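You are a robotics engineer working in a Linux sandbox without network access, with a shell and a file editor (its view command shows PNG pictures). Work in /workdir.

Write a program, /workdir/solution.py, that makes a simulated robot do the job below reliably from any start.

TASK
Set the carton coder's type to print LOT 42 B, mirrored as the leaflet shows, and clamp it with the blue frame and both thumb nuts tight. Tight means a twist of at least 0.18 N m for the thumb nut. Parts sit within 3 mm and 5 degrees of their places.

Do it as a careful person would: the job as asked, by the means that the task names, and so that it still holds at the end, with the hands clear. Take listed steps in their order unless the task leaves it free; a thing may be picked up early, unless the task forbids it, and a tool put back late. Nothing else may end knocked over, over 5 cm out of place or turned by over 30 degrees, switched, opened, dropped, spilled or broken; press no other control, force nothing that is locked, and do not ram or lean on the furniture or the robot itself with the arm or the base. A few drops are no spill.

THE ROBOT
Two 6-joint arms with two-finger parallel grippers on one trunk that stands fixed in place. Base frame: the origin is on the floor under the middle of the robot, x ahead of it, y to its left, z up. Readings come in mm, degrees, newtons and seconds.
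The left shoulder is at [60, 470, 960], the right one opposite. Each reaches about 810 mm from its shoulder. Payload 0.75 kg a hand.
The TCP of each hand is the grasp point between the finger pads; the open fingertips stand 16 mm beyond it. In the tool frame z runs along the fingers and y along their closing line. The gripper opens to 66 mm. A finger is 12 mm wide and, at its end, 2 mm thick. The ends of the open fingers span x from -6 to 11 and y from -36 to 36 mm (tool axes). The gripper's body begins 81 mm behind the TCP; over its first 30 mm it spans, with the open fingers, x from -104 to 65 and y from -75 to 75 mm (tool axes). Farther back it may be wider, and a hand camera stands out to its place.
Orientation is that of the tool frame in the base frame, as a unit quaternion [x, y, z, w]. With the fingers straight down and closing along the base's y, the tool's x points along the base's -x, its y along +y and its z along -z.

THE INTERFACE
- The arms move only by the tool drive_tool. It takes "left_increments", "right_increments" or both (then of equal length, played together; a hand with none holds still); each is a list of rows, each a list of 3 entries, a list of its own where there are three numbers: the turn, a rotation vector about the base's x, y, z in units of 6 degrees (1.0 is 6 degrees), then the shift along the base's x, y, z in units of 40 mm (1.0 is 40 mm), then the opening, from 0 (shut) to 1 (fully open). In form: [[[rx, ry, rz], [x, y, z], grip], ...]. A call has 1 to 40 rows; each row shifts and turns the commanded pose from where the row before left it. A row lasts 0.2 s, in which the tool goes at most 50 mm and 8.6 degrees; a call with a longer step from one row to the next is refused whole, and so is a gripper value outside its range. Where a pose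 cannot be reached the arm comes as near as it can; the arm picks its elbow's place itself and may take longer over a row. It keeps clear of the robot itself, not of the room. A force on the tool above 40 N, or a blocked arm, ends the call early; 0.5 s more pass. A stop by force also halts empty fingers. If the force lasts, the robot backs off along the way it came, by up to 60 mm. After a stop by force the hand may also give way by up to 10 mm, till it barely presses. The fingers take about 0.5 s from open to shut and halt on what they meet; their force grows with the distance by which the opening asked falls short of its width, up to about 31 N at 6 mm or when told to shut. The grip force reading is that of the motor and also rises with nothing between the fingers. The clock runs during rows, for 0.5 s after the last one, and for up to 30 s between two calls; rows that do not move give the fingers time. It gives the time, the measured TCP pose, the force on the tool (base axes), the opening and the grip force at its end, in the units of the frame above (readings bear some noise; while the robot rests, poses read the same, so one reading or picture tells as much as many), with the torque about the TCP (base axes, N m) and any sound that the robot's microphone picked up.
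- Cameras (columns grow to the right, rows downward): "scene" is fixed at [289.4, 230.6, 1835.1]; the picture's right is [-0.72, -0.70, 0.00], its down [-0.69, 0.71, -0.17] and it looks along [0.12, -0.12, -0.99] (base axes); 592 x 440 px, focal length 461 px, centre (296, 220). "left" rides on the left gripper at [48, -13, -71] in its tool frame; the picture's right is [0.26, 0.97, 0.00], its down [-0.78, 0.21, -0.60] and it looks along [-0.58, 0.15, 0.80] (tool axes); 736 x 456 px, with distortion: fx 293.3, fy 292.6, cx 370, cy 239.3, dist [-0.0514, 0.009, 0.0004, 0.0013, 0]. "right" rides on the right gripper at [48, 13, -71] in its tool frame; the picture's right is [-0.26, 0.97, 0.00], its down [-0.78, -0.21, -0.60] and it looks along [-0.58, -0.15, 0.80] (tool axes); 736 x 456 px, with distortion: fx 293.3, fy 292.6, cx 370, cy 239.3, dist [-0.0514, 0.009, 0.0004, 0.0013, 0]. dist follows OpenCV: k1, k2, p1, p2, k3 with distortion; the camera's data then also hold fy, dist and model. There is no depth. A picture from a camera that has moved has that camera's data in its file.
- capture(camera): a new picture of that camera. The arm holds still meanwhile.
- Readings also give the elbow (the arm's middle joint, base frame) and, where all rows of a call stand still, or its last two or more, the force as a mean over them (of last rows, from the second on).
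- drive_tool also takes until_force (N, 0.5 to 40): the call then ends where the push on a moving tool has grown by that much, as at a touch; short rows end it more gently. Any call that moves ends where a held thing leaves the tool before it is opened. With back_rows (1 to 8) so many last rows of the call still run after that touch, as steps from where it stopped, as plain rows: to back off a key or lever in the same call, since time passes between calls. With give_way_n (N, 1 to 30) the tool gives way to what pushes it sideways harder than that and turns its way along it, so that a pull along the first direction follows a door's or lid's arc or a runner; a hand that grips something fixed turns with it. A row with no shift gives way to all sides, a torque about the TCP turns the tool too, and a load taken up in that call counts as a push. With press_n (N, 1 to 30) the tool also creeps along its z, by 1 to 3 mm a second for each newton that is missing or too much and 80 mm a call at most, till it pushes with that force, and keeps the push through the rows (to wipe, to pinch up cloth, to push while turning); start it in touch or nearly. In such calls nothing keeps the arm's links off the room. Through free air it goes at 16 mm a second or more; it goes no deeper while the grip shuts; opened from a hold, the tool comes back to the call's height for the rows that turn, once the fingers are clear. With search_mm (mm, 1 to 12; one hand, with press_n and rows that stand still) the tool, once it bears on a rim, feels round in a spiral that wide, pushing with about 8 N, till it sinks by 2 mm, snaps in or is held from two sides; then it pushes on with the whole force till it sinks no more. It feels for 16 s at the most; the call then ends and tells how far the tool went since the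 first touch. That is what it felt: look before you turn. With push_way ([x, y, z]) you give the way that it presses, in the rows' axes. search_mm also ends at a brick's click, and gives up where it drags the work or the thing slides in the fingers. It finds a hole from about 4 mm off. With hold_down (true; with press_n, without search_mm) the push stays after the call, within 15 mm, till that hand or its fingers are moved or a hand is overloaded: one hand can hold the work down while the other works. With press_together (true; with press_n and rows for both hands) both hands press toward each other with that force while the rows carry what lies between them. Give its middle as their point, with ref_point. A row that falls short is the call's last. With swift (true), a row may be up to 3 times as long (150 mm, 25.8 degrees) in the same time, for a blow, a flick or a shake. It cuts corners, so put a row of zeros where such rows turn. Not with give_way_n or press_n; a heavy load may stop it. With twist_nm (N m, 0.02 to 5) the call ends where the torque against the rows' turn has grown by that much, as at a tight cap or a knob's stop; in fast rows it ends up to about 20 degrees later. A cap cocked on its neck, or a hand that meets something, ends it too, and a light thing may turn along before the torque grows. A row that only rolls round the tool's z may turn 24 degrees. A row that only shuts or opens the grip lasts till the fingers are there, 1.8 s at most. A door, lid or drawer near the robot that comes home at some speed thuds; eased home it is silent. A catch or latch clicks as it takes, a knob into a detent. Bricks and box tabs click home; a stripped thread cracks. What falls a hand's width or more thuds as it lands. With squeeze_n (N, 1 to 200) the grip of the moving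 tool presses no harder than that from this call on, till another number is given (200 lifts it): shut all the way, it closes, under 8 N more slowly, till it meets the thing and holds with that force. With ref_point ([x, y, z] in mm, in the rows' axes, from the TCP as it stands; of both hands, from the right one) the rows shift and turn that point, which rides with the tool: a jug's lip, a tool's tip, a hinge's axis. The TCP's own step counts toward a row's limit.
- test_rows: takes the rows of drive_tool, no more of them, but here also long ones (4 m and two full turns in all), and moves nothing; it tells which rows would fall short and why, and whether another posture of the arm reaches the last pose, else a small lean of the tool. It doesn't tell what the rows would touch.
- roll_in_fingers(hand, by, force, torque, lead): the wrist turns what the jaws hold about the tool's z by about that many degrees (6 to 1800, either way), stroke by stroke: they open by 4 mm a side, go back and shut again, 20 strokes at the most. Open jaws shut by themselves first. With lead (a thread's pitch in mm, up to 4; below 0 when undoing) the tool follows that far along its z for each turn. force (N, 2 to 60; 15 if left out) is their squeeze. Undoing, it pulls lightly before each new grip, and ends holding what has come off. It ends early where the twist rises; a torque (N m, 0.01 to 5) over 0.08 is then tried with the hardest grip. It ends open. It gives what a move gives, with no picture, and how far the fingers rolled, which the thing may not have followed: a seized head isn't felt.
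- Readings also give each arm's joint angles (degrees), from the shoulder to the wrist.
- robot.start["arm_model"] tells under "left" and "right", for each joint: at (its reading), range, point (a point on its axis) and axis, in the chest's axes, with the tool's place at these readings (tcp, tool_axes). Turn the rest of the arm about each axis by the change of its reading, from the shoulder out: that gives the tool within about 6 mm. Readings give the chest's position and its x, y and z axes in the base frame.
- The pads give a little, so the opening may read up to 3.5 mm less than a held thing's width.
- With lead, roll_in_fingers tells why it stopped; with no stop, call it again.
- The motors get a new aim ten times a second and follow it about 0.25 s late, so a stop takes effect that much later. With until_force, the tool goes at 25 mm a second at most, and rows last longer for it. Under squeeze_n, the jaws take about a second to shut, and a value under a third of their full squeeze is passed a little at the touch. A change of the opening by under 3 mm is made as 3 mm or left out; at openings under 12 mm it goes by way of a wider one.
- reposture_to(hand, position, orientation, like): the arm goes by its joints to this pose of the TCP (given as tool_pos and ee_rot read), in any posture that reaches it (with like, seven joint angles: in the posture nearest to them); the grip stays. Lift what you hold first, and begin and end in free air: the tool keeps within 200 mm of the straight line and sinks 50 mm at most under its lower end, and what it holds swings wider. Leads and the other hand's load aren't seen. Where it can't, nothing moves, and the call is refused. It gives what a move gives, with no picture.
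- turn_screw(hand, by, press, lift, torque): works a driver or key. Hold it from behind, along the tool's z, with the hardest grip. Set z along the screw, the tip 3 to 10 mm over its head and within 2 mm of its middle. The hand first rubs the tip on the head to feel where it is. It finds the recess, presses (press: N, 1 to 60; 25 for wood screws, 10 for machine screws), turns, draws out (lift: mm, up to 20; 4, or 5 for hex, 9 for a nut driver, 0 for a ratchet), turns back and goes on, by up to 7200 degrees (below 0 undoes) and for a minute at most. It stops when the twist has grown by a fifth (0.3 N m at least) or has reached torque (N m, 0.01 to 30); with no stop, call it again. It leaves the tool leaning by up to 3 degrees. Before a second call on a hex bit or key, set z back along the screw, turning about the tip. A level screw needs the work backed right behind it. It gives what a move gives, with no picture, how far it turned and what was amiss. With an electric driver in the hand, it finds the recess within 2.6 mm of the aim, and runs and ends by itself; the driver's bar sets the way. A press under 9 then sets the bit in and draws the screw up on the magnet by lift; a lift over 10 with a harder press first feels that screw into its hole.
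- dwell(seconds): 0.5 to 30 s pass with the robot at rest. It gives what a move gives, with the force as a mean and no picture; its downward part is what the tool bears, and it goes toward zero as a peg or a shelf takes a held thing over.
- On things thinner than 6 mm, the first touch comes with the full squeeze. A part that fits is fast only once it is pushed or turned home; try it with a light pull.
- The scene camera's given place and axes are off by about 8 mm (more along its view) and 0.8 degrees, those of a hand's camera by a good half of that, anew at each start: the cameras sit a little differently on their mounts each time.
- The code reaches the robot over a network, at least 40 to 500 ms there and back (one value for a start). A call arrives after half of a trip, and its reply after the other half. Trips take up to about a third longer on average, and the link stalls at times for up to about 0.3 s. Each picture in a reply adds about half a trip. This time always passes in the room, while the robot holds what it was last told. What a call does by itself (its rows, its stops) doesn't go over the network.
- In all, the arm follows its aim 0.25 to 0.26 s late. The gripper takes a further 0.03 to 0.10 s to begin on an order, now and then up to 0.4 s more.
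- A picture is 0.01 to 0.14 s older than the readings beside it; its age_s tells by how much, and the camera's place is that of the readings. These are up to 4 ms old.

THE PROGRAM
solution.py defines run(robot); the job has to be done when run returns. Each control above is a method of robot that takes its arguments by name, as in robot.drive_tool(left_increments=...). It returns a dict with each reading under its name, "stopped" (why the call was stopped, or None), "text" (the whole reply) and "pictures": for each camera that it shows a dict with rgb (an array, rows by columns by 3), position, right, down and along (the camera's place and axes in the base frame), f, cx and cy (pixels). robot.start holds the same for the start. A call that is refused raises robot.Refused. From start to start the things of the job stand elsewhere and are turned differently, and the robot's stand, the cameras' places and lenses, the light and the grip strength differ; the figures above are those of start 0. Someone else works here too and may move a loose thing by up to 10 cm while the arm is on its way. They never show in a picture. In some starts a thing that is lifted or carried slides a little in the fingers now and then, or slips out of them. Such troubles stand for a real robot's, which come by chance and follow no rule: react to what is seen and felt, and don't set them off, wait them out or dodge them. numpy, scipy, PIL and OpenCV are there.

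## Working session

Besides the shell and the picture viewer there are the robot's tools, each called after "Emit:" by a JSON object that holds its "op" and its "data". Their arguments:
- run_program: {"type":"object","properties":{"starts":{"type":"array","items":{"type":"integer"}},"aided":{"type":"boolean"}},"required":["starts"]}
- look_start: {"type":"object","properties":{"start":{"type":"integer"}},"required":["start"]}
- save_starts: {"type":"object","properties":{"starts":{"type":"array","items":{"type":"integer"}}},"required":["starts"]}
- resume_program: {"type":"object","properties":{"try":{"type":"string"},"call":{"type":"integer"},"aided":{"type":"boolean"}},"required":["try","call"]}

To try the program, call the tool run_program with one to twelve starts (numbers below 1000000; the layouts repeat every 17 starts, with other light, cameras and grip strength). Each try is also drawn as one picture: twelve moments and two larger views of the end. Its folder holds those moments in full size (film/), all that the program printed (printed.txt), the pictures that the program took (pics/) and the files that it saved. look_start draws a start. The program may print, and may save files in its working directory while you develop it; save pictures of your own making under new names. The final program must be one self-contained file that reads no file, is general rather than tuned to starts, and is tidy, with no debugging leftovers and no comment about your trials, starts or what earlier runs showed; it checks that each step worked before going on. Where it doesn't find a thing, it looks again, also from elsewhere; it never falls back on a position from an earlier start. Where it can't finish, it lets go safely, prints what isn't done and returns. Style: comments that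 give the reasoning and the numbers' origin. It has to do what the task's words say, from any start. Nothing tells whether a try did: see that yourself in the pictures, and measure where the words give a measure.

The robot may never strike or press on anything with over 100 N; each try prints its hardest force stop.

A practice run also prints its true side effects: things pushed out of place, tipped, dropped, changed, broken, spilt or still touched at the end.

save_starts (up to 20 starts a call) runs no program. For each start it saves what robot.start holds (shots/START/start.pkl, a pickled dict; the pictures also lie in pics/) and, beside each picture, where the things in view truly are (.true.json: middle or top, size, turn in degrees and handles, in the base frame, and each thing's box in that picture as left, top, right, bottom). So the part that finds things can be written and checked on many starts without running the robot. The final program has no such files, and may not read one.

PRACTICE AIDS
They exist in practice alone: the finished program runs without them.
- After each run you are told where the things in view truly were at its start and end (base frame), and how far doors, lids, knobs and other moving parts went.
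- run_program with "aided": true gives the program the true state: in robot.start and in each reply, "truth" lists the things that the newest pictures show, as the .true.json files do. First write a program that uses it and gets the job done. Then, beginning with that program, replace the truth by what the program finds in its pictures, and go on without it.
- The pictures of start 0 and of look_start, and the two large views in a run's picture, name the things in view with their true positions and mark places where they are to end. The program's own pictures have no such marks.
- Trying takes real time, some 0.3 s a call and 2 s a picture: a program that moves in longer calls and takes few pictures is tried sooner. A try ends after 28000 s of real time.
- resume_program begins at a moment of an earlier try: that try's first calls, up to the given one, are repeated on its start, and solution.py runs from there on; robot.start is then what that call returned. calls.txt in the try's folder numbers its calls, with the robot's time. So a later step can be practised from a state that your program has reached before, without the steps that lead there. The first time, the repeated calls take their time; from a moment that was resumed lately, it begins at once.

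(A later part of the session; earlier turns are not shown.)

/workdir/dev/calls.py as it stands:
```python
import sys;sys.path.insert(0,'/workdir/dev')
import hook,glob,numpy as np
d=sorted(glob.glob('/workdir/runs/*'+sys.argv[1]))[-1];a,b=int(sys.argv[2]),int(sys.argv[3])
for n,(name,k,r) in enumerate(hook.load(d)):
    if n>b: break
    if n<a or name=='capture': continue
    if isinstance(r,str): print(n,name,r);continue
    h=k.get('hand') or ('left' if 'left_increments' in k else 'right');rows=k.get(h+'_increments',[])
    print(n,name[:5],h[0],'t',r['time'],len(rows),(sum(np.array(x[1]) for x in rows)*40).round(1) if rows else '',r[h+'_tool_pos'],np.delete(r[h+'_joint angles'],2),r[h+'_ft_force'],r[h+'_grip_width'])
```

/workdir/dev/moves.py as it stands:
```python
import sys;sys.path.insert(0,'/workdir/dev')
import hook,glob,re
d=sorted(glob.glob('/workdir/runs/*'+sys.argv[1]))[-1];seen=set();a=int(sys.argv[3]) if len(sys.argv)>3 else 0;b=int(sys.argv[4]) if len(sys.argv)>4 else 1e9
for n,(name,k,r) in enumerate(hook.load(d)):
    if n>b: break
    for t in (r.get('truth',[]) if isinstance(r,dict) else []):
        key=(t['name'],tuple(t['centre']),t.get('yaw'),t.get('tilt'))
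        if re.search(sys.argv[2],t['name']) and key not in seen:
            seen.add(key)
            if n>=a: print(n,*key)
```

```bash
cd /workdir && sed -n 119,128p runs/028_start13/out.txt | cut -c1-200; python3 dev/calls.py 028_start13 240 247; echo; sed -n 116,124p runs/028_start14/out.txt | cut -c1-200;  python3 dev/calls.py 028_start14 220 227
```

```text
[230 510s] sight 0.00 0 [-0.  0.  0.  0.  0.  0.]
[232 515s] seat [-0.67 -0.13 10.27 -0.14  0.16 -0.09] 35.10
[233 517s] seat [-1.39 -0.85 -0.42 -0.35  0.58 -0.19] 35.10
[241 530s] inspect frame 0.98 356 [-1.28 -0.33 -0.77  2.73 -0.69 -0.05]
[241 530s] STATE 5 False
[241 530s] plan nut right 15 -30.00 0.38 0.30 0.17
[244 543s] measure nut 0.86 66 [-0.24  0.12  0.1  -0.59 -0.61  0.12]
[245 550s] REPLY drive_tool None ['right hand out of reach, approached as far as the arm can: row 25 (row 25: joint 2 at its end (1 is at the shoulder); short by 3.0 mm and 3.0 degrees)']
[245 550s] TROUBLE the right arm halted: out of reach
[245 550s] STATE 5 True
240 drive l t 529.9 11 [  1.2 -40.5 -13.7] [514.6, 30.4, 901.1] [  48.8   36.6   77.2  -34.    28.3 -158.8] [0.5, -1.3, 2.9] 65.9
242 drive l t 538.1 34 [-267.6  444.5  143.8] [246.0, 470.8, 1051.3] [ -0.3 -32.7 121.5   0.1  91.8  -1.4] [3.0, -1.2, 2.7] 65.9
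243 drive r t 543.1 21 [ 221.   555.7 -206.9] [478.4, 70.8, 832.4] [53.9 57.3 46.6 -7.9 43.6 13.8] [-9.4, -12.7, 0.7] 65.9
245 drive r t 549.6 40 [ -66.4 -121.7  -33. ] [449.1, 18.8, 809.6] [ 61.7  71.4  23.1 -33.9  82.7  93.4] [0.8, -0.9, -1.3] 39.0
246 drive r t 550.8 2 [0 0 0] [449.0, 18.6, 809.6] [ 61.7  71.4  23.1 -33.9  82.8  93.4] [-1.8, -3.0, -1.9] 39.0
247 repos r t 551.8 0  [448.8, 18.4, 810.5] [ 61.7  71.4  23.  -33.9  83.   93.5] [-3.2, -7.7, 0.1] 39.0

[214 450s] seat [-1.63 -1.21  2.43 -0.44  0.3   0.31] 25.00
[216 464s] seat [-1.19 -1.26  0.7  -0.27  0.42  0.07] 25.00
[217 466s] seat [-1.39 -1.5   0.53 -0.52  0.41  0.18] 25.00
[223 475s] inspect nut 0.90 136 [ 0.11 -0.24 -0.76  0.16 -0.05  1.55]
[223 475s] STATE 6 False
[223 475s] strokes right -15.00 90 0.91
[225 485s] REPLY drive_tool None ['right hand out of reach, approached as far as the arm can: row 15 (row 15: the arm is stretched; short by 42.0 mm and 6.0 degrees)']
[225 485s] TROUBLE the right arm halted: out of reach
[225 485s] STATE 6 True
220 drive l t 469.8 7 [ 1.6 -2.  44.5] [473.1, -18.0, 854.7] [ 47.5  50.8  51.8   8.9  55.1 -16. ] [0.6, -0.8, -4.9] 38.0
222 drive l t 474.8 21 [-73.9  -0.2 -35.8] [406.1, -22.1, 844.7] [ 65.7  48.1  64.4 -42.   57.6 -90.1] [1.5, -0.8, 3.3] 66.0
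224 drive l t 481.6 28 [-155.9  490.4  199.6] [250.6, 466.4, 1047.9] [ -0.9 -32.3 121.9   1.9  90.3   1.7] [3.6, -0.7, 2.9] 66.0
225 drive r t 485.3 21 [ 220.9  450.7 -182.9] [484.2, -58.6, 1000.2] [ 40.7  54.2  14.9  10.4 101.5 -40.7] [-5.5, -3.4, 0.3] 66.0
226 repos r t 486.1 0  [483.4, -59.3, 1003.9] [ 40.7  54.5  13.5  10.4 102.5 -40.8] [-2.2, -1.8, 0.7] 66.0
227 drive r t 489.1 12 [ -54.8   60.  -134.5] [428.1, -2.7, 858.4] [ 60.7  49.8  54.6 -29.6  68.8 -55.4] [8.2, 12.6, -1.1] 66.0
```

```bash
cd /workdir && cat src/c_parts.py
```

```text
# ---------------------------------------------------------------- the holder and the parts
# Holder frame: origin on the table under the pocket's middle, x toward the handle, z up.

RIM, FLOOR, POCKET_END = 22.2, 14.4, 43.1        # top of the holder; its pocket
STUD_X, STUD_TOP = 70.3, 40.0
FRAME_THICKNESS = 6.0
THREAD_START, THREAD_END = 34.4, 28.4            # a nut's foot before and after its six turns
FOOT, SHOULDER_Z, FACE_Z = 8.0, 25.0, 26.7       # a block's flange, body and raised type
BEVEL = 0.8                                      # round the top of its body


def holder_edges(eye):
    """In red light the blue nest is dark, and the table and the aluminium on it are bright."""
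    return [reverse(with_walls(loop(rectangle(101.85, 39.95, 4), "red", 5), eye, 4)),
            loop(rectangle(83, 21.07, RIM), "red", 4)]


def pocket_edges(eye):
    """The holder's edges and, for close views that miss its ends, the pocket's dark bevel."""
    return holder_edges(eye) + [reverse(loop(rectangle(44.1, 13.4, RIM), "red", 3))]


def ring(x, half_x, half_y):
    return circle(1, 0, count=14)[:, :2] * (half_x, half_y) + (x, 0)


# Each block's length and the outline of its type, mirrored as it is seen from above:
# anticlockwise, holes clockwise.  In these axes a block stands as the leaflet shows it.
TYPE = {
    "LOT": (36.4, [[(-16.5, 7), (-16.5, 4.7), (-12.8, 4.7), (-12.8, -7), (-10.4, -7),
                    (-10.4, 4.7), (-6.7, 4.7), (-6.7, 7)],
                   ring(0.35, 6.1, 7.3), ring(0.35, 3.55, 5.1)[::-1],
                   [(7.6, -7), (16.3, -7), (16.3, 7), (14, 7), (14, -4.8), (7.6, -4.8)]]),
    "4": (16.0, [[(-3.9, 7.1), (-3.9, -2.1), (-6.2, -2.1), (-6.2, -4.2), (-3.9, -4.2),
                  (-3.9, -7.1), (-1.1, -7.1), (-1.1, -4.2), (6.2, -4.2), (6.2, -2), (-0.4, 7.1)],
                 [(-1.2, 4.6), (3.6, -2.1), (-1.1, -2.1)]]),
    "2": (14.6, [[(-5.8, -7.1), (5.8, -7.1), (5.8, -5.2), (3.5, -2.4), (-1.8, 1.5), (-2.5, 3.5),
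                  (-1.2, 4.9), (1, 4.9), (2.3, 3.1), (5.5, 3.4), (4.3, 5.9), (1.5, 7.1), (-2, 7.1),
                  (-4.8, 5.8), (-5.7, 3.2), (-4.7, 0.3), (2.6, -4.9), (-5.8, -4.9)]]),
    "B": (17.6, [[(6.2, 7.1), (-1.5, 7.1), (-4, 6.3), (-5.3, 4.6), (-5.3, 2.4), (-3.5, 0.5),
                  (-5.5, -1), (-6.2, -3.2), (-5.3, -5.6), (-2.5, -7.1), (6.2, -7.1)],
                 [(3.4, 1.4), (-1, 1.4), (-2.3, 2.3), (-2.3, 3.9), (-1, 4.9), (3.4, 4.9)],
                 [(3.4, -4.9), (-1.5, -4.9), (-3.2, -3.7), (-3.2, -2.1), (-1.5, -0.9), (3.4, -0.9)]]),
    "7": (13.2, [[(5.1, 7), (-5.1, 7), (-5.1, 4.8), (-1.3, -1.5), (-0.2, -7.1), (3.1, -7.1),
                  (1.5, -1.3), (-2.4, 4.8), (5.1, 4.8)]]),
    "1": (12.0, [[(-3.4, -7), (3.4, -7), (3.4, -4.9), (0.9, -4.9), (0.9, 4.8), (3.3, 2.4), (3.4, 4.8),
                  (0.9, 7.1), (-1.2, 7.1), (-1.2, -4.9), (-3.4, -4.9)]]),
    "A": (18.8, [[(-6.4, -7), (-3.6, -7), (-2.3, -3.4), (2.3, -3.4), (3.6, -7), (6.4, -7), (1.7, 7.2),
                  (-1.7, 7.2)], [(-1.8, -1), (0, 5.2), (1.8, -1)]]),
}
ROW = ("LOT", "4", "2", "B")         # the leaflet's order, from the handle end on

DOWN = pose(ry=180)
PAD = np.array([3.0, 0.0, 13.0])     # tool point midway across the pads, 3 mm from their tips

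CELL = 0.7                           # about the size of a pixel on the bench in a close view
TILTS = np.arange(-150, 151, 7.5)


def grip_at(point, azimuth, tilt):
    """Tool pose that pinches at a point.  The jaws close level, across the azimuth.

    At a positive tilt the fingers point along the azimuth and the camera is on top.
    """
    return pose(*point, rz=azimuth + 180) @ DOWN @ pose(ry=tilt) @ pose(*-PAD)


class Kind:
    """What one sort of part looks like, how it can rest and where it can be gripped.

    Each sort names its colour channel (`stuff`), the radius that a close view has to take
    in (`size`) and how far its middle may lie from that of its patch of colour (`slack`).
    """

    def __init__(self, name, solids, rests, azimuths, retreats=(0, 5)):
        self.name, self.solids = name, solids
        self.corners = np.vstack(solids)
        self.middle = (self.corners.min(0) + self.corners.max(0)) / 2
        self.rests = [self.set_down(rest) for rest in rests]
        # Each grip also comes in a shallow form, for a part that lies in a narrow place.
        self.grips, self.widths, self.shallow = map(np.array, zip(*(
            (grip @ pose(z=-retreat), width, retreat > 0) for retreat in retreats
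            for azimuth in azimuths for grip, width in (self.grip(azimuth, tilt) for tilt in TILTS))))

    def set_down(self, m):
        """The pose moved so that the part rests on z = 0 with its middle over the origin."""
        return shifted(m, -np.r_[apply(m, self.middle)[:2], apply(m, self.corners)[:, 2].min()])

    def settled(self, m, table):
        """The rest that the part falls into when it is let go at pose m."""
        rest = max(self.rests, key=lambda r: r[2, :3] @ m[2, :3])
        level = self.set_down(m @ turn_onto(rest[2, :3], m[2, :3]))
        return shifted(level, (*apply(m, self.middle)[:2], table))

    def marks(self, eye):
        """Those of its edges that still show when it is in its place."""
        return self.edges(eye)

    def gaps(self, eye):
        """Sets of outlines within which the part does not show its own colour."""
        return []


class Block(Kind):
    stuff, size, slack = "brass", 18, 14

    def __init__(self, name):
        self.length, strokes = TYPE[name]
        half = self.length / 2
        self.strokes = [np.c_[np.array(s, float), np.full(len(s), FACE_Z)] for s in strokes]
        self.face = edges_between(np.vstack(self.strokes),
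                                  np.vstack([np.roll(s, -1, 0) for s in self.strokes]), "yellow", 1.3)
        size = np.int32(np.array([9, half]) / CELL)
        self.stamp = cv2.GaussianBlur(cv2.fillPoly(         # the top as a picture: brass 1, ink 0
            np.ones(2 * size + 1, np.float32),
            [np.int32((s[:, :2] / CELL + size[::-1]) * 16) for s in self.strokes], 0, shift=4), (0, 0), 0.7)
        # On a flank, the 3 mm of flange prop the foot up by 10 degrees.
        rests = [pose(), pose(ry=90), pose(ry=-90), pose(rx=100), pose(rx=-100), pose(rx=180)]
        body = np.r_[box(-half, half, -9, 9, FOOT, SHOULDER_Z - BEVEL),
                     rectangle(half - BEVEL, 9 - BEVEL, SHOULDER_Z)]
        super().__init__(name, [box(-half, half, -12, 12, 0, FOOT), body], rests, (0, 90, 180, 270))

    def grip(self, azimuth, tilt):
        """Leaning fingers reach past the middle, so that they overhang the next block less."""
        ahead = 3.5 * np.sin(np.radians(2 * np.clip(tilt, -90, 90)))
        point = apply(pose(rz=azimuth), (ahead, 0, 17.5 if abs(tilt) < 60 else 16))
        return grip_at(point, azimuth, tilt), self.length if azimuth % 180 else 18

    def gaps(self, eye):
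        return [self.strokes] if eye[2] > FACE_Z else []

    def edges(self, eye):
        found = outline(self.solids, eye, "yellow", 1.5)
        if unit(eye - (0, 0, FACE_Z))[2] > 0.3:
            found += self.marks(eye)
        return found

    def marks(self, eye):
        return [reverse(self.face)]


class Nut(Kind):
    stuff, size, slack = "dark", 18, 10
    width = 25.6

    def __init__(self):
        head = np.r_[circle(12.55, 14), circle(12.55, 24)]      # midway up the knurls
        stem = np.r_[circle(7, 0), circle(7, 14)]
        # On its side it rests on the rims of head and stem, which slope by 22.5 degrees,
        # or on the knurls alone.
        super().__init__("nut", [head, stem], [pose(ry=a) for a in (0, 67.5, 90, 180)], range(0, 360, 15))

    def grip(self, azimuth, tilt):
        return grip_at((0, 0, 18), azimuth, tilt), self.width

    def settled(self, m, table):
        """It has no front, so first turn its axes to those of its rests."""
        return super().settled(m @ pose(rz=heading(-m[2, :3])), table)

    def edges(self, eye):
        found = [edges._replace(rough=0.8) for edges in outline(self.solids, eye, "black", 1.5)]
        if 0.4 < unit(eye - (0, 0, 24))[2] < 0.95:       # from straight above, the bore isn't dark
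            found.append(loop(circle(3.1, 24, count=12), "black", 1.5))
        return found


class Frame(Kind):
    stuff, size, slack = "paint", 60, 25

    def __init__(self):
        self.openings = [rectangle(44.5, 10, FRAME_THICKNESS)] + [
            circle(3.85, FRAME_THICKNESS, x) for x in (-STUD_X, STUD_X)]
        super().__init__("frame", [box(-80.3, 80.3, -18, 18, 0, FRAME_THICKNESS)], [pose()], (0, 180), (0, 1.2))

    def grip(self, azimuth, tilt):
        """The fingertips' lower corner is level with the frame's underside."""
        t = np.radians(tilt)
        return grip_at((0, 0, 3 * np.cos(t) + 5 * abs(np.sin(t))), azimuth, tilt), 36

    def gaps(self, eye):
        return [self.openings]

    def edges(self, eye):
        """The walls are in shade, so where one shows only its foot gives a sure edge."""
        outer = loop(rectangle(80.3, 17.95, FRAME_THICKNESS), "blue", 3)
        rims = [outer] + [reverse(loop(opening, "blue", 3)) for opening in self.openings]
        foot = with_walls(only(outer, faces_eye(outer, eye)), eye, FRAME_THICKNESS)
        return ([only(rim, ~faces_eye(rim, eye)) for rim in rims]
                + [reverse(foot)._replace(channel="red")])


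BLOCKS = {name: Block(name) for name in TYPE}
NUT, FRAME = Nut(), Frame()


def likeness(kind, m, picture, slack):
    """How well the part's colour covers its shape (-1 to 1), and the pixel where it does best.

    The shape is drawn at pose m and slid over the picture by up to `slack` mm.
    """
    middle = apply(m, kind.middle)
    scale = picture.focal[0] / norm(middle - picture.camera[:3, 3])
    border, play = int(2 * scale) + 1, int(slack * scale)
    pixels = [picture.project(apply(m, solid)) for solid in kind.solids]
    origin = np.floor(np.vstack(pixels).min(0)) - border
    size = np.ceil(np.vstack(pixels).max(0) + border - origin).astype(int) + 1
    shape = np.zeros(size[::-1], np.uint8)
    for corners in pixels:
        cv2.fillConvexPoly(shape, cv2.convexHull(np.int32((corners - origin) * 16)), 1, shift=4)
    around = cv2.dilate(shape, np.ones((2 * border + 1,) * 2, np.uint8))
    for loops in kind.gaps(apply(inv(m), picture.camera[:3, 3])):
        cv2.fillPoly(shape, [np.int32((picture.project(apply(m, c)) - origin) * 16) for c in loops],
                     0, shift=4)
    window = np.c_[np.eye(2), play - origin], tuple(map(int, size + 2 * play))
    seen = ((2 * cv2.warpAffine(picture.channel(kind.stuff), *window) - 1)
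            * cv2.warpAffine(picture.clear, *window))
    scores = cv2.matchTemplate(seen, (2 * np.float32(shape) - 1) * around, cv2.TM_CCORR)
    _, best, _, where = cv2.minMaxLoc(scores)
    return best / around.sum(), picture.project(middle) + where - play


def meeting_point(pictures, pixels, near):
    """The point closest to the pixels' rays; `near` settles what they leave open."""
    a, b = 0.01 * np.eye(3), 0.01 * near
    for picture, pixel in zip(pictures, pixels):
        d = picture.rays(pixel)
        across = np.eye(3) - d.T @ d
        a, b = a + across, b + across @ picture.camera[:3, 3]
    return np.linalg.solve(a, b)


class Part:
    """A part as last seen; the score (up to 1) tells how well it matched the pictures."""

    def __init__(self, kind, m, score):
        self.kind, self.pose, self.score = kind, m, score

    @property
    def middle(self):
        return apply(self.pose, self.kind.middle)

    def covers(self, point):
        reach = np.ptp(self.kind.corners, axis=0) / 2 + 2
        return (abs(apply(inv(self.pose), point) - self.kind.middle) < reach).all()


def guess_by_shape(kinds, spot, pictures):
    """Likely poses of a part at a spot on the table: each way of resting at its best headings."""
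    guesses = []
    for kind in kinds:
        for rest in kind.rests:
            tries = []
            round_ = kind is NUT and abs(rest[2, 2]) > 0.9
            for yaw in [0] if round_ else range(0, 360, 4 if kind is FRAME else 12):
                m = pose(*spot, rz=yaw) @ rest
                scores, pixels = zip(*(likeness(kind, m, picture, kind.slack) for picture in pictures))
                middle = apply(m, kind.middle)
                tries.append(Part(kind, shifted(m, meeting_point(pictures, pixels, middle) - middle),
                                  np.mean(scores)))
            guesses += best_of(tries, 2)
    return best_of(guesses, 8)


def guess_by_type(blocks, spot, pictures):
    """Likely poses of a block that stands or leans: match its type in the flattened pictures."""
    centre = spot + (0, 0, FACE_Z + 4)       # between a block on the table and one on the board
    cells = np.dstack([*np.meshgrid(*2 * [np.arange(-50, 51) * CELL]), np.zeros((101, 101))])
    tries = {block: [] for block in blocks}
    for rx, ry in [(0, 0), (13, 0), (-13, 0), (0, 13), (0, -13)]:
        plane = pose(*centre, rx, ry)
        flats = [sample(p.channel("yellow"), p.project(apply(plane, cells))) for p in pictures]
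        for yaw in range(0, 360, 8):
            turned = [cv2.warpAffine(flat, cv2.getRotationMatrix2D((50, 50), yaw, 1), flat.shape) for flat in flats]
            for block in blocks:
                peaks = [cv2.minMaxLoc(cv2.matchTemplate(flat, block.stamp, cv2.TM_CCOEFF_NORMED)) for flat in turned]
                tries[block].append((np.mean([peak[1] for peak in peaks]), plane @ pose(rz=yaw), peaks))
    guesses = []
    for block in blocks:
        for score, m, peaks in sorted(tries[block], key=lambda t: -t[0])[:2]:
            places = (np.array([peak[3] for peak in peaks]) + np.array(block.stamp.shape[::-1]) // 2 - 50) * CELL
            pixels = [p.project(apply(m, (*place, 0))) for p, place in zip(pictures, places)]
            face = shifted(m, meeting_point(pictures, pixels, centre) - centre)
            guesses.append(Part(block, face @ pose(z=-FACE_Z), score))
    return best_of(guesses, 6)


def best_of(parts, count):
    return sorted(parts, key=lambda part: -part.score)[:count]


def agreement(kind, m, picture):
    """How well a picture shows a part at about this pose, by its edges, marks and colour.

    The right part scores about 0.8, a wrong one below 0.6.
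    """
    found = fit(kind.edges, m, [picture], (0.5, 0.5, 0.5, 0.1, 0.1, 0.1), (3, 2))
    marks = fit(kind.marks, found.pose, [picture], [0.01] * 6, (2,)) if lean(m) < 40 else found
    return (found.share + marks.share + likeness(kind, found.pose, picture, 1)[0]) / 3


def recognise(kinds, spot, pictures, known):
    """Which of these kinds of part lies at a spot, and how; the known parts are not meant."""
    guesses = guess_by_shape(kinds, spot, pictures)
    if kinds[0].stuff == "brass":
        guesses += guess_by_type(kinds, spot, pictures)
    for part in guesses:
        for _ in range(2):      # twice, as a part that leans on something is 15 degrees off a rest
            part.pose = fit(part.kind.edges, part.pose, pictures, (3, 3, 3, 4, 4, 6), (4, 2)).pose
        part.score = np.mean([agreement(part.kind, part.pose, picture) for picture in pictures])
        part.score -= 0.1 * (lean(part.pose) > 150)          # it seldom stands on its head
        part.score -= any(other.covers(part.middle) for other in known)
    return best_of(guesses, 1)[0]
```

```bash
cd /workdir && cat src/b_vision.py
```

```text
# ---------------------------------------------------------------- pictures and edge fitting

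class Picture:
    """A picture with its lens, the camera's pose and a mask of what the fingers hide."""

    def __init__(self, data):
        self.rgb = np.asarray(data["rgb"])
        self.size = np.array(self.rgb.shape[1::-1])
        self.focal = np.array([data["f"], data.get("fy", data["f"])], float)
        self.centre = np.array([data["cx"], data["cy"]], float)
        self.dist = np.array(data.get("dist", np.zeros(5)), float)
        u, _, v = np.linalg.svd(np.array([data["right"], data["down"], data["along"]]).T)
        self.camera = pose(*data["position"])
        self.camera[:3, :3] = u @ v
        self.clear = np.ones(self.rgb.shape[:2], np.uint8)
        cv2.rectangle(self.clear, (0, 0), tuple(map(int, self.size - 1)), 0, 6)
        self.channels = {}

    def channel(self, name):
        """One number a pixel, high where the picture has the named quality."""
        if name not in self.channels:
            r, g, b = cv2.split(cv2.GaussianBlur(self.rgb.astype(np.float32), (0, 0), 0.7))
            self.channels[name] = CHANNELS[name](r, g, b).astype(np.float32)
        return self.channels[name]

    def project(self, points):
        """Pixels of base-frame points; what is behind the camera lands far outside."""
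        p = (np.asarray(points, float) - self.camera[:3, 3]) @ self.camera[:3, :3]
        depth = np.maximum(p[..., 2], 0.4 * norm(p[..., :2], axis=-1) + 1e-6)
        x, y = p[..., 0] / depth, p[..., 1] / depth
        k1, k2, p1, p2, k3 = self.dist
        r = x * x + y * y
        gain = 1 + r * (k1 + r * (k2 + r * k3))
        return self.centre + self.focal * np.stack(
            [x * gain + 2 * p1 * x * y + p2 * (r + 2 * x * x),
             y * gain + 2 * p2 * x * y + p1 * (r + 2 * y * y)], -1)

    def rays(self, pixels):
        """Base-frame directions in which these pixels look."""
        lens = np.diag([*self.focal, 1])
        lens[:2, 2] = self.centre
        flat = cv2.undistortPoints(np.array(pixels, float).reshape(-1, 1, 2), lens, self.dist)
        return unit(np.c_[flat[:, 0], np.ones(len(flat))]) @ self.camera[:3, :3].T

    def on_level(self, pixels, z):
        """Where the pixels' rays meet the level plane at height z."""
        d = self.rays(pixels)
        return self.camera[:3, 3] + d * (z - self.camera[2, 3]) / np.minimum(d[:, 2:], -1e-3)

    def sees(self, points):
        return sample(self.clear, self.project(points), cv2.INTER_NEAREST) > 0

    def hide(self, points, margin=2):
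        """Mask the convex solid with these corners."""
        hull = cv2.convexHull(self.project(points).round().astype(np.int32))
        cv2.fillConvexPoly(self.clear, hull, 0)
        cv2.polylines(self.clear, [hull], True, 0, 2 * margin)


def dark_share(r, g, b):
    """1 for black plastic, 0 for the table, which is most of a picture's brighter half."""
    level = np.maximum(np.maximum(r, g), b)
    return np.clip((0.68 - level / np.percentile(level[::4, ::4], 80)) / 0.25, 0, 1)


# The first four are linear in the colours, so that blur does not move their edges.
# The others run from 0 to 1 and say what a pixel is made of, whatever the light.
CHANNELS = {
    "red": lambda r, g, b: r,
    "black": lambda r, g, b: -np.maximum(np.maximum(r, g), b),
    "yellow": lambda r, g, b: (r + g) / 2 - b,
    "blue": lambda r, g, b: b - r,
    "brass": lambda r, g, b: (np.clip(((g - b) / (g + 15) - 0.16) / 0.25, 0, 1)
                              * np.clip(((g - b) / (abs(r - b) + 1) - 0.53) / 0.1, 0, 1)),
    "paint": lambda r, g, b: np.clip(((b - r) / (b + 15) - 0.4) / 0.15, 0, 1),
    "dark": lambda r, g, b: dark_share(r, g, b) * np.clip((0.3 - abs(r - b) / (g + 40)) / 0.1, 0, 1),
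    "bare": lambda r, g, b: (1 - dark_share(r, g, b)) * (abs(r - b) < 0.25 * g),
}


def sample(image, pixels, how=cv2.INTER_LINEAR):
    """The image's values at these pixels, 0 outside it."""
    pixels = np.asarray(pixels, np.float32)
    if not pixels.size:
        return np.zeros(pixels.shape[:-1], image.dtype)
    grid = pixels.reshape(len(pixels) if pixels.ndim > 1 else 1, -1, 2)
    return cv2.remap(image, grid, None, how).reshape(pixels.shape[:-1] + image.shape[2:])


# Points on a part's edges with the edges' directions.  Seen from the camera, the named
# channel is higher to the left of an edge: inside an outline that runs anticlockwise.
# The real edge may stray from the model by `rough` mm.
Edges = namedtuple("Edges", "points ways channel rough", defaults=[0.4])
# A fitted pose, the share of its visible edge points that were found where it puts them,
# their number, and the information matrix of its six numbers (in the part's own axes).
Fit = namedtuple("Fit", "pose share count information")


def edges_between(starts, ends, channel, step):
    starts, ends = np.asarray(starts, float), np.asarray(ends, float)
    counts = np.maximum(1, norm(ends - starts, axis=1) // step).astype(int)
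    which = np.repeat(np.arange(len(counts)), counts)
    part = (np.arange(len(which)) - (np.cumsum(counts) - counts)[which] + 0.5) / counts[which]
    span = (ends - starts)[which]
    return Edges(starts[which] + span * part[:, None], unit(span), channel)


def loop(corners, channel, step):
    return edges_between(corners, np.roll(corners, -1, 0), channel, step)


def only(edges, keep):
    return edges._replace(points=edges.points[keep], ways=edges.ways[keep])


def reverse(edges):
    return edges._replace(ways=-edges.ways)


def faces_eye(edges, eye):
    """Whether the upright wall below each point of a level, anticlockwise rim is in view."""
    return np.cross(edges.ways, eye - edges.points)[:, 2] < 0


def with_walls(edges, eye, drop):
    """The outline of a low raised shape: its foot where a wall shows, else its rim."""
    return edges._replace(points=edges.points - np.outer(faces_eye(edges, eye), (0, 0, drop)))


def skyline(solid, eye):
    """The corners of a convex solid that make its outline, anticlockwise as the eye sees it."""
    local = (solid - eye) @ turn_onto((0, 0, 1), solid.mean(0) - eye + 1e-3)[:3, :3]
    flat = (local[:, :2] / np.maximum(local[:, 2:], 1)).astype(np.float32)
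    return solid[cv2.convexHull(flat, clockwise=True, returnPoints=False)[:, 0]]


def in_line_with(corners, eye, points):
    """Whether the points are seen within the outline with these corners."""
    inward = unit(np.cross(np.roll(corners, -1, 0) - eye, corners - eye))
    return ((points - eye) @ inward.T > -0.15).all(1)


def outline(solids, eye, channel, step):
    """The common outline of several convex solids."""
    lines = [skyline(solid, eye) for solid in solids]
    found = []
    for line in lines:
        edges = loop(line, channel, step)
        for other in lines:
            if other is not line:
                outside = edges.points + 0.5 * unit(np.cross(edges.ways, eye - edges.points))
                edges = only(edges, ~in_line_with(other, eye, outside))
        found.append(edges)
    return found


def moved(model, m):
    """The same model of edges in a frame in which the part has pose m."""
    return lambda eye: [edges._replace(points=apply(m, edges.points), ways=edges.ways @ m[:3, :3].T)
                        for edges in model(apply(inv(m), eye))]


def in_picture(picture, m, edges):
    """Pixels of a part's edge points and the normals there, toward the higher side."""
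    pixels = picture.project(apply(m, edges.points))
    along = unit(picture.project(apply(m, edges.points + 0.1 * edges.ways)) - pixels)
    return pixels, along[:, ::-1] * (1, -1)


def find_edges(picture, m, edges, reach):
    """Look up to `reach` pixels to both sides of each visible edge point for the real edge.

    Returns the points, the pixels found, the normals, and whether there was any contrast.
    """
    edges = only(edges, picture.sees(apply(m, edges.points)))
    pixels, normals = in_picture(picture, m, edges)
    steps = np.arange(-reach - 1, reach + 1.01, 0.5)
    line = pixels[:, None] + normals[:, None] * steps[:, None]
    aside = normals[:, None, ::-1] * (-1, 1)
    profile = sum(sample(picture.channel(edges.channel), line + k * aside) for k in (-1, 0, 1)) / 3
    slope = (profile[:, 2:] - profile[:, :-2]) * sample(picture.clear, line[:, 1:-1], cv2.INTER_NEAREST)
    steps = steps[1:-1]
    best = np.argmax((slope * np.exp(-0.5 * (steps / reach) ** 2))[:, 1:-1], 1) + 1
    before, peak, after = (slope[np.arange(len(best)), best + k] for k in (-1, 0, 1))
    fine = np.clip(0.5 * (before - after) / np.minimum(before - 2 * peak + after, -1e-6), -1, 1)
    found = pixels + normals * (steps[best] + 0.5 * fine)[:, None]
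    return edges.points, found, normals, peak > 4        # grain makes slopes of 1 to 2


def fit(model, guess, pictures, spread, reaches, start=None):
    """Move a part until its edges lie on those in the pictures.

    `model(eye)` gives the part's edges as seen from a place in its own frame.  `spread` is
    how far (3 mm and 3 degree values, own axes) the part is likely to be from the guess.
    The search begins at the guess unless another start is given.
    """
    m, prior = guess if start is None else start, np.diag(1 / np.square(np.asarray(spread, float)))
    for reach in reaches:
        marks = [(picture, edges.rough, *find_edges(picture, m, edges, reach)) for picture in pictures
                 for edges in model(apply(inv(m), picture.camera[:3, 3]))]
        for _ in range(4):
            rows = []
            for picture, rough, points, found, normals, seen in marks:
                pixels = picture.project(apply(m, points + 0.1 * np.eye(4, 3)[:, None]))
                pull = ((pixels[:3] - pixels[3]) * normals).sum(2).T / 0.1       # pixels a mm
                rows.append((((found - pixels[3]) * normals).sum(1), seen,
                             np.c_[pull, np.radians(np.cross(points, pull))],
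                             np.maximum(1, rough * norm(pull, axis=1))))
            misses, contrast, slopes, allowed = map(np.concatenate, zip(*rows))
            weights = contrast / (1 + (misses / np.maximum(reach / 4, allowed / 2)) ** 2)   # strays count little
            information = slopes.T * weights @ slopes
            m = m @ pose(*np.linalg.solve(
                information + prior, slopes.T * weights @ misses - prior @ six(inv(guess) @ m)))
    good = contrast & (abs(misses) < allowed)
    return Fit(m, good.sum() / max(len(good), 1), int(good.sum()), information)
```

```bash
cd /workdir && ./o 028_start5 'spot|TROUBLE there|STATE 4 True' 62
```

```text
== /workdir/runs/028_start5
[100 232s] seat [-0.08 0.29 0.19 0.05 -0.1 -0.1 ] 17.20
[101 234s] seat [0.69 0.83 0.11 0.21 -0.36 -0.01] 17.20
[102 236s] pushed [-0.8 0.8 0.26 -0.48 0.47 0.18]
[108 242s] inspect 4 0.97 89 [0.8 1.37 0.07 -0.53 0.13 -0.05]
[108 242s] STATE 2 False
[108 242s] plan 2 left 0 15.00 0.08 0.09 0.09
[110 244s] measure 2 0.90 112 [-0.06 0.61 -1.3 -0.7 0.8 0.38]
[112 248s] at grip [-0.42 1.04 -0.83]
[113 249s] shut [-0.54 0.95 -0.94] 17.20 18.00
[115 251s] hold 2 0.93 [-0.28 0.09 -0.13] 0.93 [-0.28 0.48 -0.51]
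[115 251s] STATE 2
[115 251s] entry -21.40 -16.60 -16.60 0.00 False
[117 254s] hold 2 0.94 [-0.04 0.05 -0.12] 0.99 [-0.04 0.01 -0.62]
[117 254s] sight 1.00 118 [1.04 0.71 0.34 -0.51 -0.11 0. ]
[120 259s] seat [0.49 0.57 1.92 0.09 -0.19 0.28] 17.20
[121 260s] seat [0.76 0.85 0.44 0.24 -0.3 0.34] 17.20
[122 262s] pushed [-0.12 0.84 0.68 -0.39 0.37 0.28]
[128 268s] inspect 2 0.98 92 [0.42 1.1 -0.11 0.18 0.19 0.44]
[128 268s] STATE 3 False
[128 268s] plan B left 3 -67.50 1.56 3.61 0.08
[130 279s] measure B 0.93 90 [0. -0.41 0.75 0.15 0.84 3.15]
[132 283s] at grip [-1.24 0.02 -0.18]
[133 284s] shut [-1.15 0.14 -0.5 ] 16.80 17.60
[135 286s] hold B 0.74 [-0.11 0.08 -0.03] 0.74 [-0.41 1.67 -2.47]
[137 291s] hold B 0.64 [0.22 -0.02 -0.04] 0.82 [-0.25 -1.24 -0.97]
[138 293s] put down [3.26 -1.37 0.92]
[141 298s] plan B left 0 7.50 0.02 0.08 0.08
[143 302s] measure B 0.81 112 [0.33 0.56 -0.5 -0.56 -0.52 0.23]
[145 306s] at grip [0.6 -0.32 0.15]
[146 307s] shut [1.03 0.39 0.06] 17.20 18.00
[148 309s] hold B 0.70 [-0.33 -0.04 0.2 ] 0.76 [-0.44 0.68 1.93]
[148 309s] STATE B
[148 309s] entry -36.82 -32.70 -32.70 0.00 True
[150 312s] hold B 0.75 [-0.1 -0.07 0.15] 0.79 [-0.2 0.3 1.76]
[150 312s] sight 0.98 100 [1.18 0.9 0.45 -0.71 -0.16 0.13]
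[153 318s] seat [-0.46 2.89 6.93 0.22 -0.21 0.17] 17.20
[155 327s] seat [-0.88 0.1 0.58 -0.11 0.35 0.15] 17.20
[156 329s] seat [-0.62 0.32 -0.81 -0.08 0.08 0.14] 17.20
[157 330s] pushed [-0.24 0.25 -0.62 -0.4 0.47 0.12]
[163 337s] inspect B 0.64 70 [0.07 1.4 0.22 0.53 -0.03 -0.96]
[163 337s] STATE 4 False
[163 337s] plan frame right 1 -45.00 0.67 1.99 0.17
[166 346s] measure frame 1.00 119 [1.69 0.93 -2.56 2.2 -0.05 -0.19]
[168 350s] at grip [-0.16 -0.42 -0.25]
[169 351s] shut [0.81 0.59 -0.92] 35.00 36
[171 353s] hold frame 0.83 [-0.58 -0.24 -0.35] 0.85 [-0.35 -1.33 -0.44]
[171 353s] STATE frame
[173 361s] hold frame 0.88 [0.2 -0.4 -0.08] 0.88 [0.26 -0.98 -0.11]
[173 361s] sight 1.00 21 [0. -0.38 0.07 -0. -0.02 -0.16]
[175 365s] seat [0.99 -0.84 12.32 -0.12 -0.09 0.05] 35.00
[176 367s] seat [2.5 -1.31 2.44 -0.21 -0.66 -0.07] 35.00
[178 369s] hold frame 0.86 [-0.01 -0.23 0.09] 0.86 [0.02 -0.5 0.09]
[178 369s] sight 0.96 24 [0.29 -0.88 -0.24 0.01 -0.07 -0.16]
[180 372s] seat [1.02 -1.58 13. -0.03 -0.25 -0.2 ] 35.00
[181 374s] seat [1.89 -2.08 2.91 -0.27 -0.74 0.03] 35.00
[183 376s] hold frame 0.85 [-0.02 -0.11 0.55] 0.82 [0.08 -0.21 0.67]
[183 376s] sight 0.96 24 [0.23 -0.47 -0.23 0.01 -0.05 -0.1 ]
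[185 380s] seat [0.92 -2.47 15.88 -0.16 -0.45 -0.01] 35.00
[187 390s] seat [0.88 -0.4 10.77 0.07 -0.1 -0.2 ] 35.00
[188 392s] seat [2.89 -2. 2.86 -0.18 -0.58 0.1 ] 35.00
[188 392s] TROUBLE the frame does not go over the stud
[188 392s] STATE end ['the frame is not in its place', 'the nut is not in its place', 'the nut is not in its place', 'a nut is not tight', 'a nut is not tight']
```

```bash
cd /workdir && grep -E "spot|parts" runs/028_start5/out.txt | cut -c1-150; cat v; ls runs/028_start5/*.jpg | tail -22 | xargs -n1 basename | tr '\n' ' '
```

```text
[54 121s] spot [ 400. -179.  772.] frame 0.89 [ 400.85 -179.89  777.43] 3
[58 128s] spot [353. 372. 760.] 4 0.76 [352.84 370.53 771.86] 95
[58 128s] spot [435.  59. 760.] LOT 0.84 [429.66  60.45 772.55] 1
[60 137s] spot [491. 225. 760.] 4 0.80 [488.94 230.81 774.46] 1
[62 142s] spot [450. 220. 760.] 2 0.81 [449.65 223.19 775.15] 0
[62 142s] spot [351. 259. 760.] A 0.73 [356.   265.84 782.29] 1
[62 142s] spot [376.  63. 760.] 7 0.77 [371.33  60.99 781.31] 1
[64 155s] spot [364. 158. 760.] 1 0.75 [364.85 151.53 782.62] 1
[66 162s] spot [417. 398. 760.] nut 0.92 [414.2  398.19 772.41] 2
[66 162s] spot [547. 203. 760.] nut 0.90 [545.87 202.8  771.61] 3
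[66 162s] parts frame 0.89 2, LOT 0.84 0, 2 0.81 0, 4 0.80 0, 7 0.77 0, 1 0.75 1, A 0.73 1, B 0.86 101, nut 0.92 2, nut 0.90 2,
#!/usr/bin/env python3
# v RUN|dry pattern cols [size]  -> tmp/a.png
import sys,glob,re,cv2,numpy as np
d='/workdir/tmp/dry' if sys.argv[1]=='dry' else sorted(glob.glob('/workdir/runs/*'+sys.argv[1]))[-1]
F=[f for f in sorted(glob.glob(d+'/v*.jpg')) if re.search(sys.argv[2],f.split('/')[-1])];c=int(sys.argv[3]);s=int(sys.argv[4]) if len(sys.argv)>4 else 400
I=[cv2.resize(cv2.imread(f),(s,s),interpolation=cv2.INTER_AREA) for f in F]
while len(I)%c:I.append(I[0]*0)
cv2.imwrite('/workdir/tmp/a.png',np.vstack([np.hstack(I[i:i+c]) for i in range(0,len(I),c)]));print(len(F))
v0115hold.jpg v0117hold.jpg v0117sight.jpg v0128check0.jpg v0128check1.jpg v0130measure.jpg v0135hold.jpg v0137hold.jpg v0143measure.jpg v0148hold.jpg v0150hold.jpg v0150sight.jpg v0163check0.jpg v0163check1.jpg v0166measure.jpg v0171hold.jpg v0173hold.jpg v0173sight.jpg v0178hold.jpg v0178sight.jpg v0183hold.jpg v0183sight.jpg 
```

```bash
cd /workdir && ./v 028_start5 'v01(30|35|37|43|48|63|66|71|73|78)' 4 400; python3 dev/calls.py 028_start5 172 188; python3 dev/moves.py 028_start5 'clamp frame' 165
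```

```text
13
172 drive r t 361.2 39 [109.1 204.2   0.8] [511.1, 38.7, 820.8] [ 39.7  61.1  46.1  43.4  48.6 -78.9] [-5.5, -3.7, 2.2] 35.0
174 drive r t 363.0 5 [-4.8  9.4  0.9] [510.4, 41.9, 817.9] [ 40.   61.8  45.4  43.6  48.4 -78.9] [-10.0, -9.3, 1.9] 35.0
175 drive r t 365.0 7 [ -1.9  -2.2 -17.4] [510.2, 42.2, 808.1] [ 40.   62.7  45.7  44.4  47.3 -80.1] [3.2, 1.5, 2.8] 35.0
176 drive r t 366.9 7 [  5.1  -0.9 -11.4] [511.2, 43.5, 798.1] [ 40.   64.   45.2  45.6  46.5 -81.3] [-11.1, -9.3, 6.8] 35.0
177 drive r t 368.7 6 [ 0.8 -4.1 30.5] [510.0, 41.9, 824.8] [ 40.   61.   45.8  43.3  48.5 -78.8] [-2.6, -2.1, 1.9] 35.0
179 drive r t 370.5 5 [-0.1 -0.9 -7.7] [510.1, 40.8, 817.9] [ 39.9  61.6  45.9  43.7  48.2 -79.3] [0.0, 0.8, 2.2] 35.0
180 drive r t 372.5 7 [ -2.    1.9 -12.1] [510.4, 42.1, 808.4] [ 40.   62.5  46.2  44.8  46.9 -80.3] [-5.1, -2.5, 3.7] 35.0
181 drive r t 374.4 7 [  3.2   0.9 -11.3] [511.5, 42.8, 798.2] [ 39.9  63.9  45.5  45.9  46.4 -81.8] [-11.7, -9.1, 7.7] 35.0
182 drive r t 376.2 6 [-2.4  0.1 31.7] [510.6, 41.9, 824.3] [ 40.   61.   46.   43.8  48.2 -79.1] [-5.0, -3.7, 2.7] 35.0
184 drive r t 378.0 5 [ 1.7 -3.1 -8.6] [509.6, 40.5, 815.8] [ 39.8  61.5  46.7  44.7  47.6 -80.6] [-3.9, -2.5, 2.8] 35.0
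185 drive r t 380.0 7 [ 2.5  2.  -6.8] [511.5, 42.0, 811.1] [ 39.8  62.4  46.2  45.8  47.  -81.4] [-12.1, -9.2, 5.1] 35.0
186 drive r t 388.5 40 [-5.7  5.6 16.5] [509.8, 41.9, 805.9] [ 39.9  62.6  46.6  45.7  46.6 -81.3] [13.5, 11.2, -5.5] 35.0
187 drive r t 389.5 2 [ 0.4 -0.5 -0. ] [509.8, 41.9, 805.9] [ 39.9  62.6  46.6  45.7  46.6 -81.3] [13.7, 11.4, -5.1] 35.0
188 drive r t 391.5 7 [  3.8  -3.5 -32.3] [511.8, 43.9, 798.0] [ 39.9  64.3  45.   46.4  46.5 -82.2] [1.9, 0.2, 7.3] 35.0
169 clamp frame (406.0, -179.0, 775.0) -88.0 0
170 clamp frame (406.0, -179.0, 805.0) -88.0 0
172 clamp frame (512.0, 43.0, 810.0) 94.0 3
174 clamp frame (511.0, 46.0, 808.0) 95.0 3
175 clamp frame (511.0, 47.0, 798.0) 94.0 4
176 clamp frame (512.0, 48.0, 788.0) 94.0 4
177 clamp frame (511.0, 46.0, 814.0) 95.0 4
179 clamp frame (511.0, 45.0, 808.0) 95.0 3
180 clamp frame (511.0, 47.0, 798.0) 94.0 3
182 clamp frame (511.0, 47.0, 814.0) 94.0 4
184 clamp frame (510.0, 45.0, 806.0) 95.0 4
185 clamp frame (512.0, 47.0, 801.0) 94.0 4
186 clamp frame (511.0, 47.0, 796.0) 94.0 3
187 clamp frame (510.0, 47.0, 796.0) 94.0 3
188 clamp frame (512.0, 49.0, 788.0) 94.0 4
```

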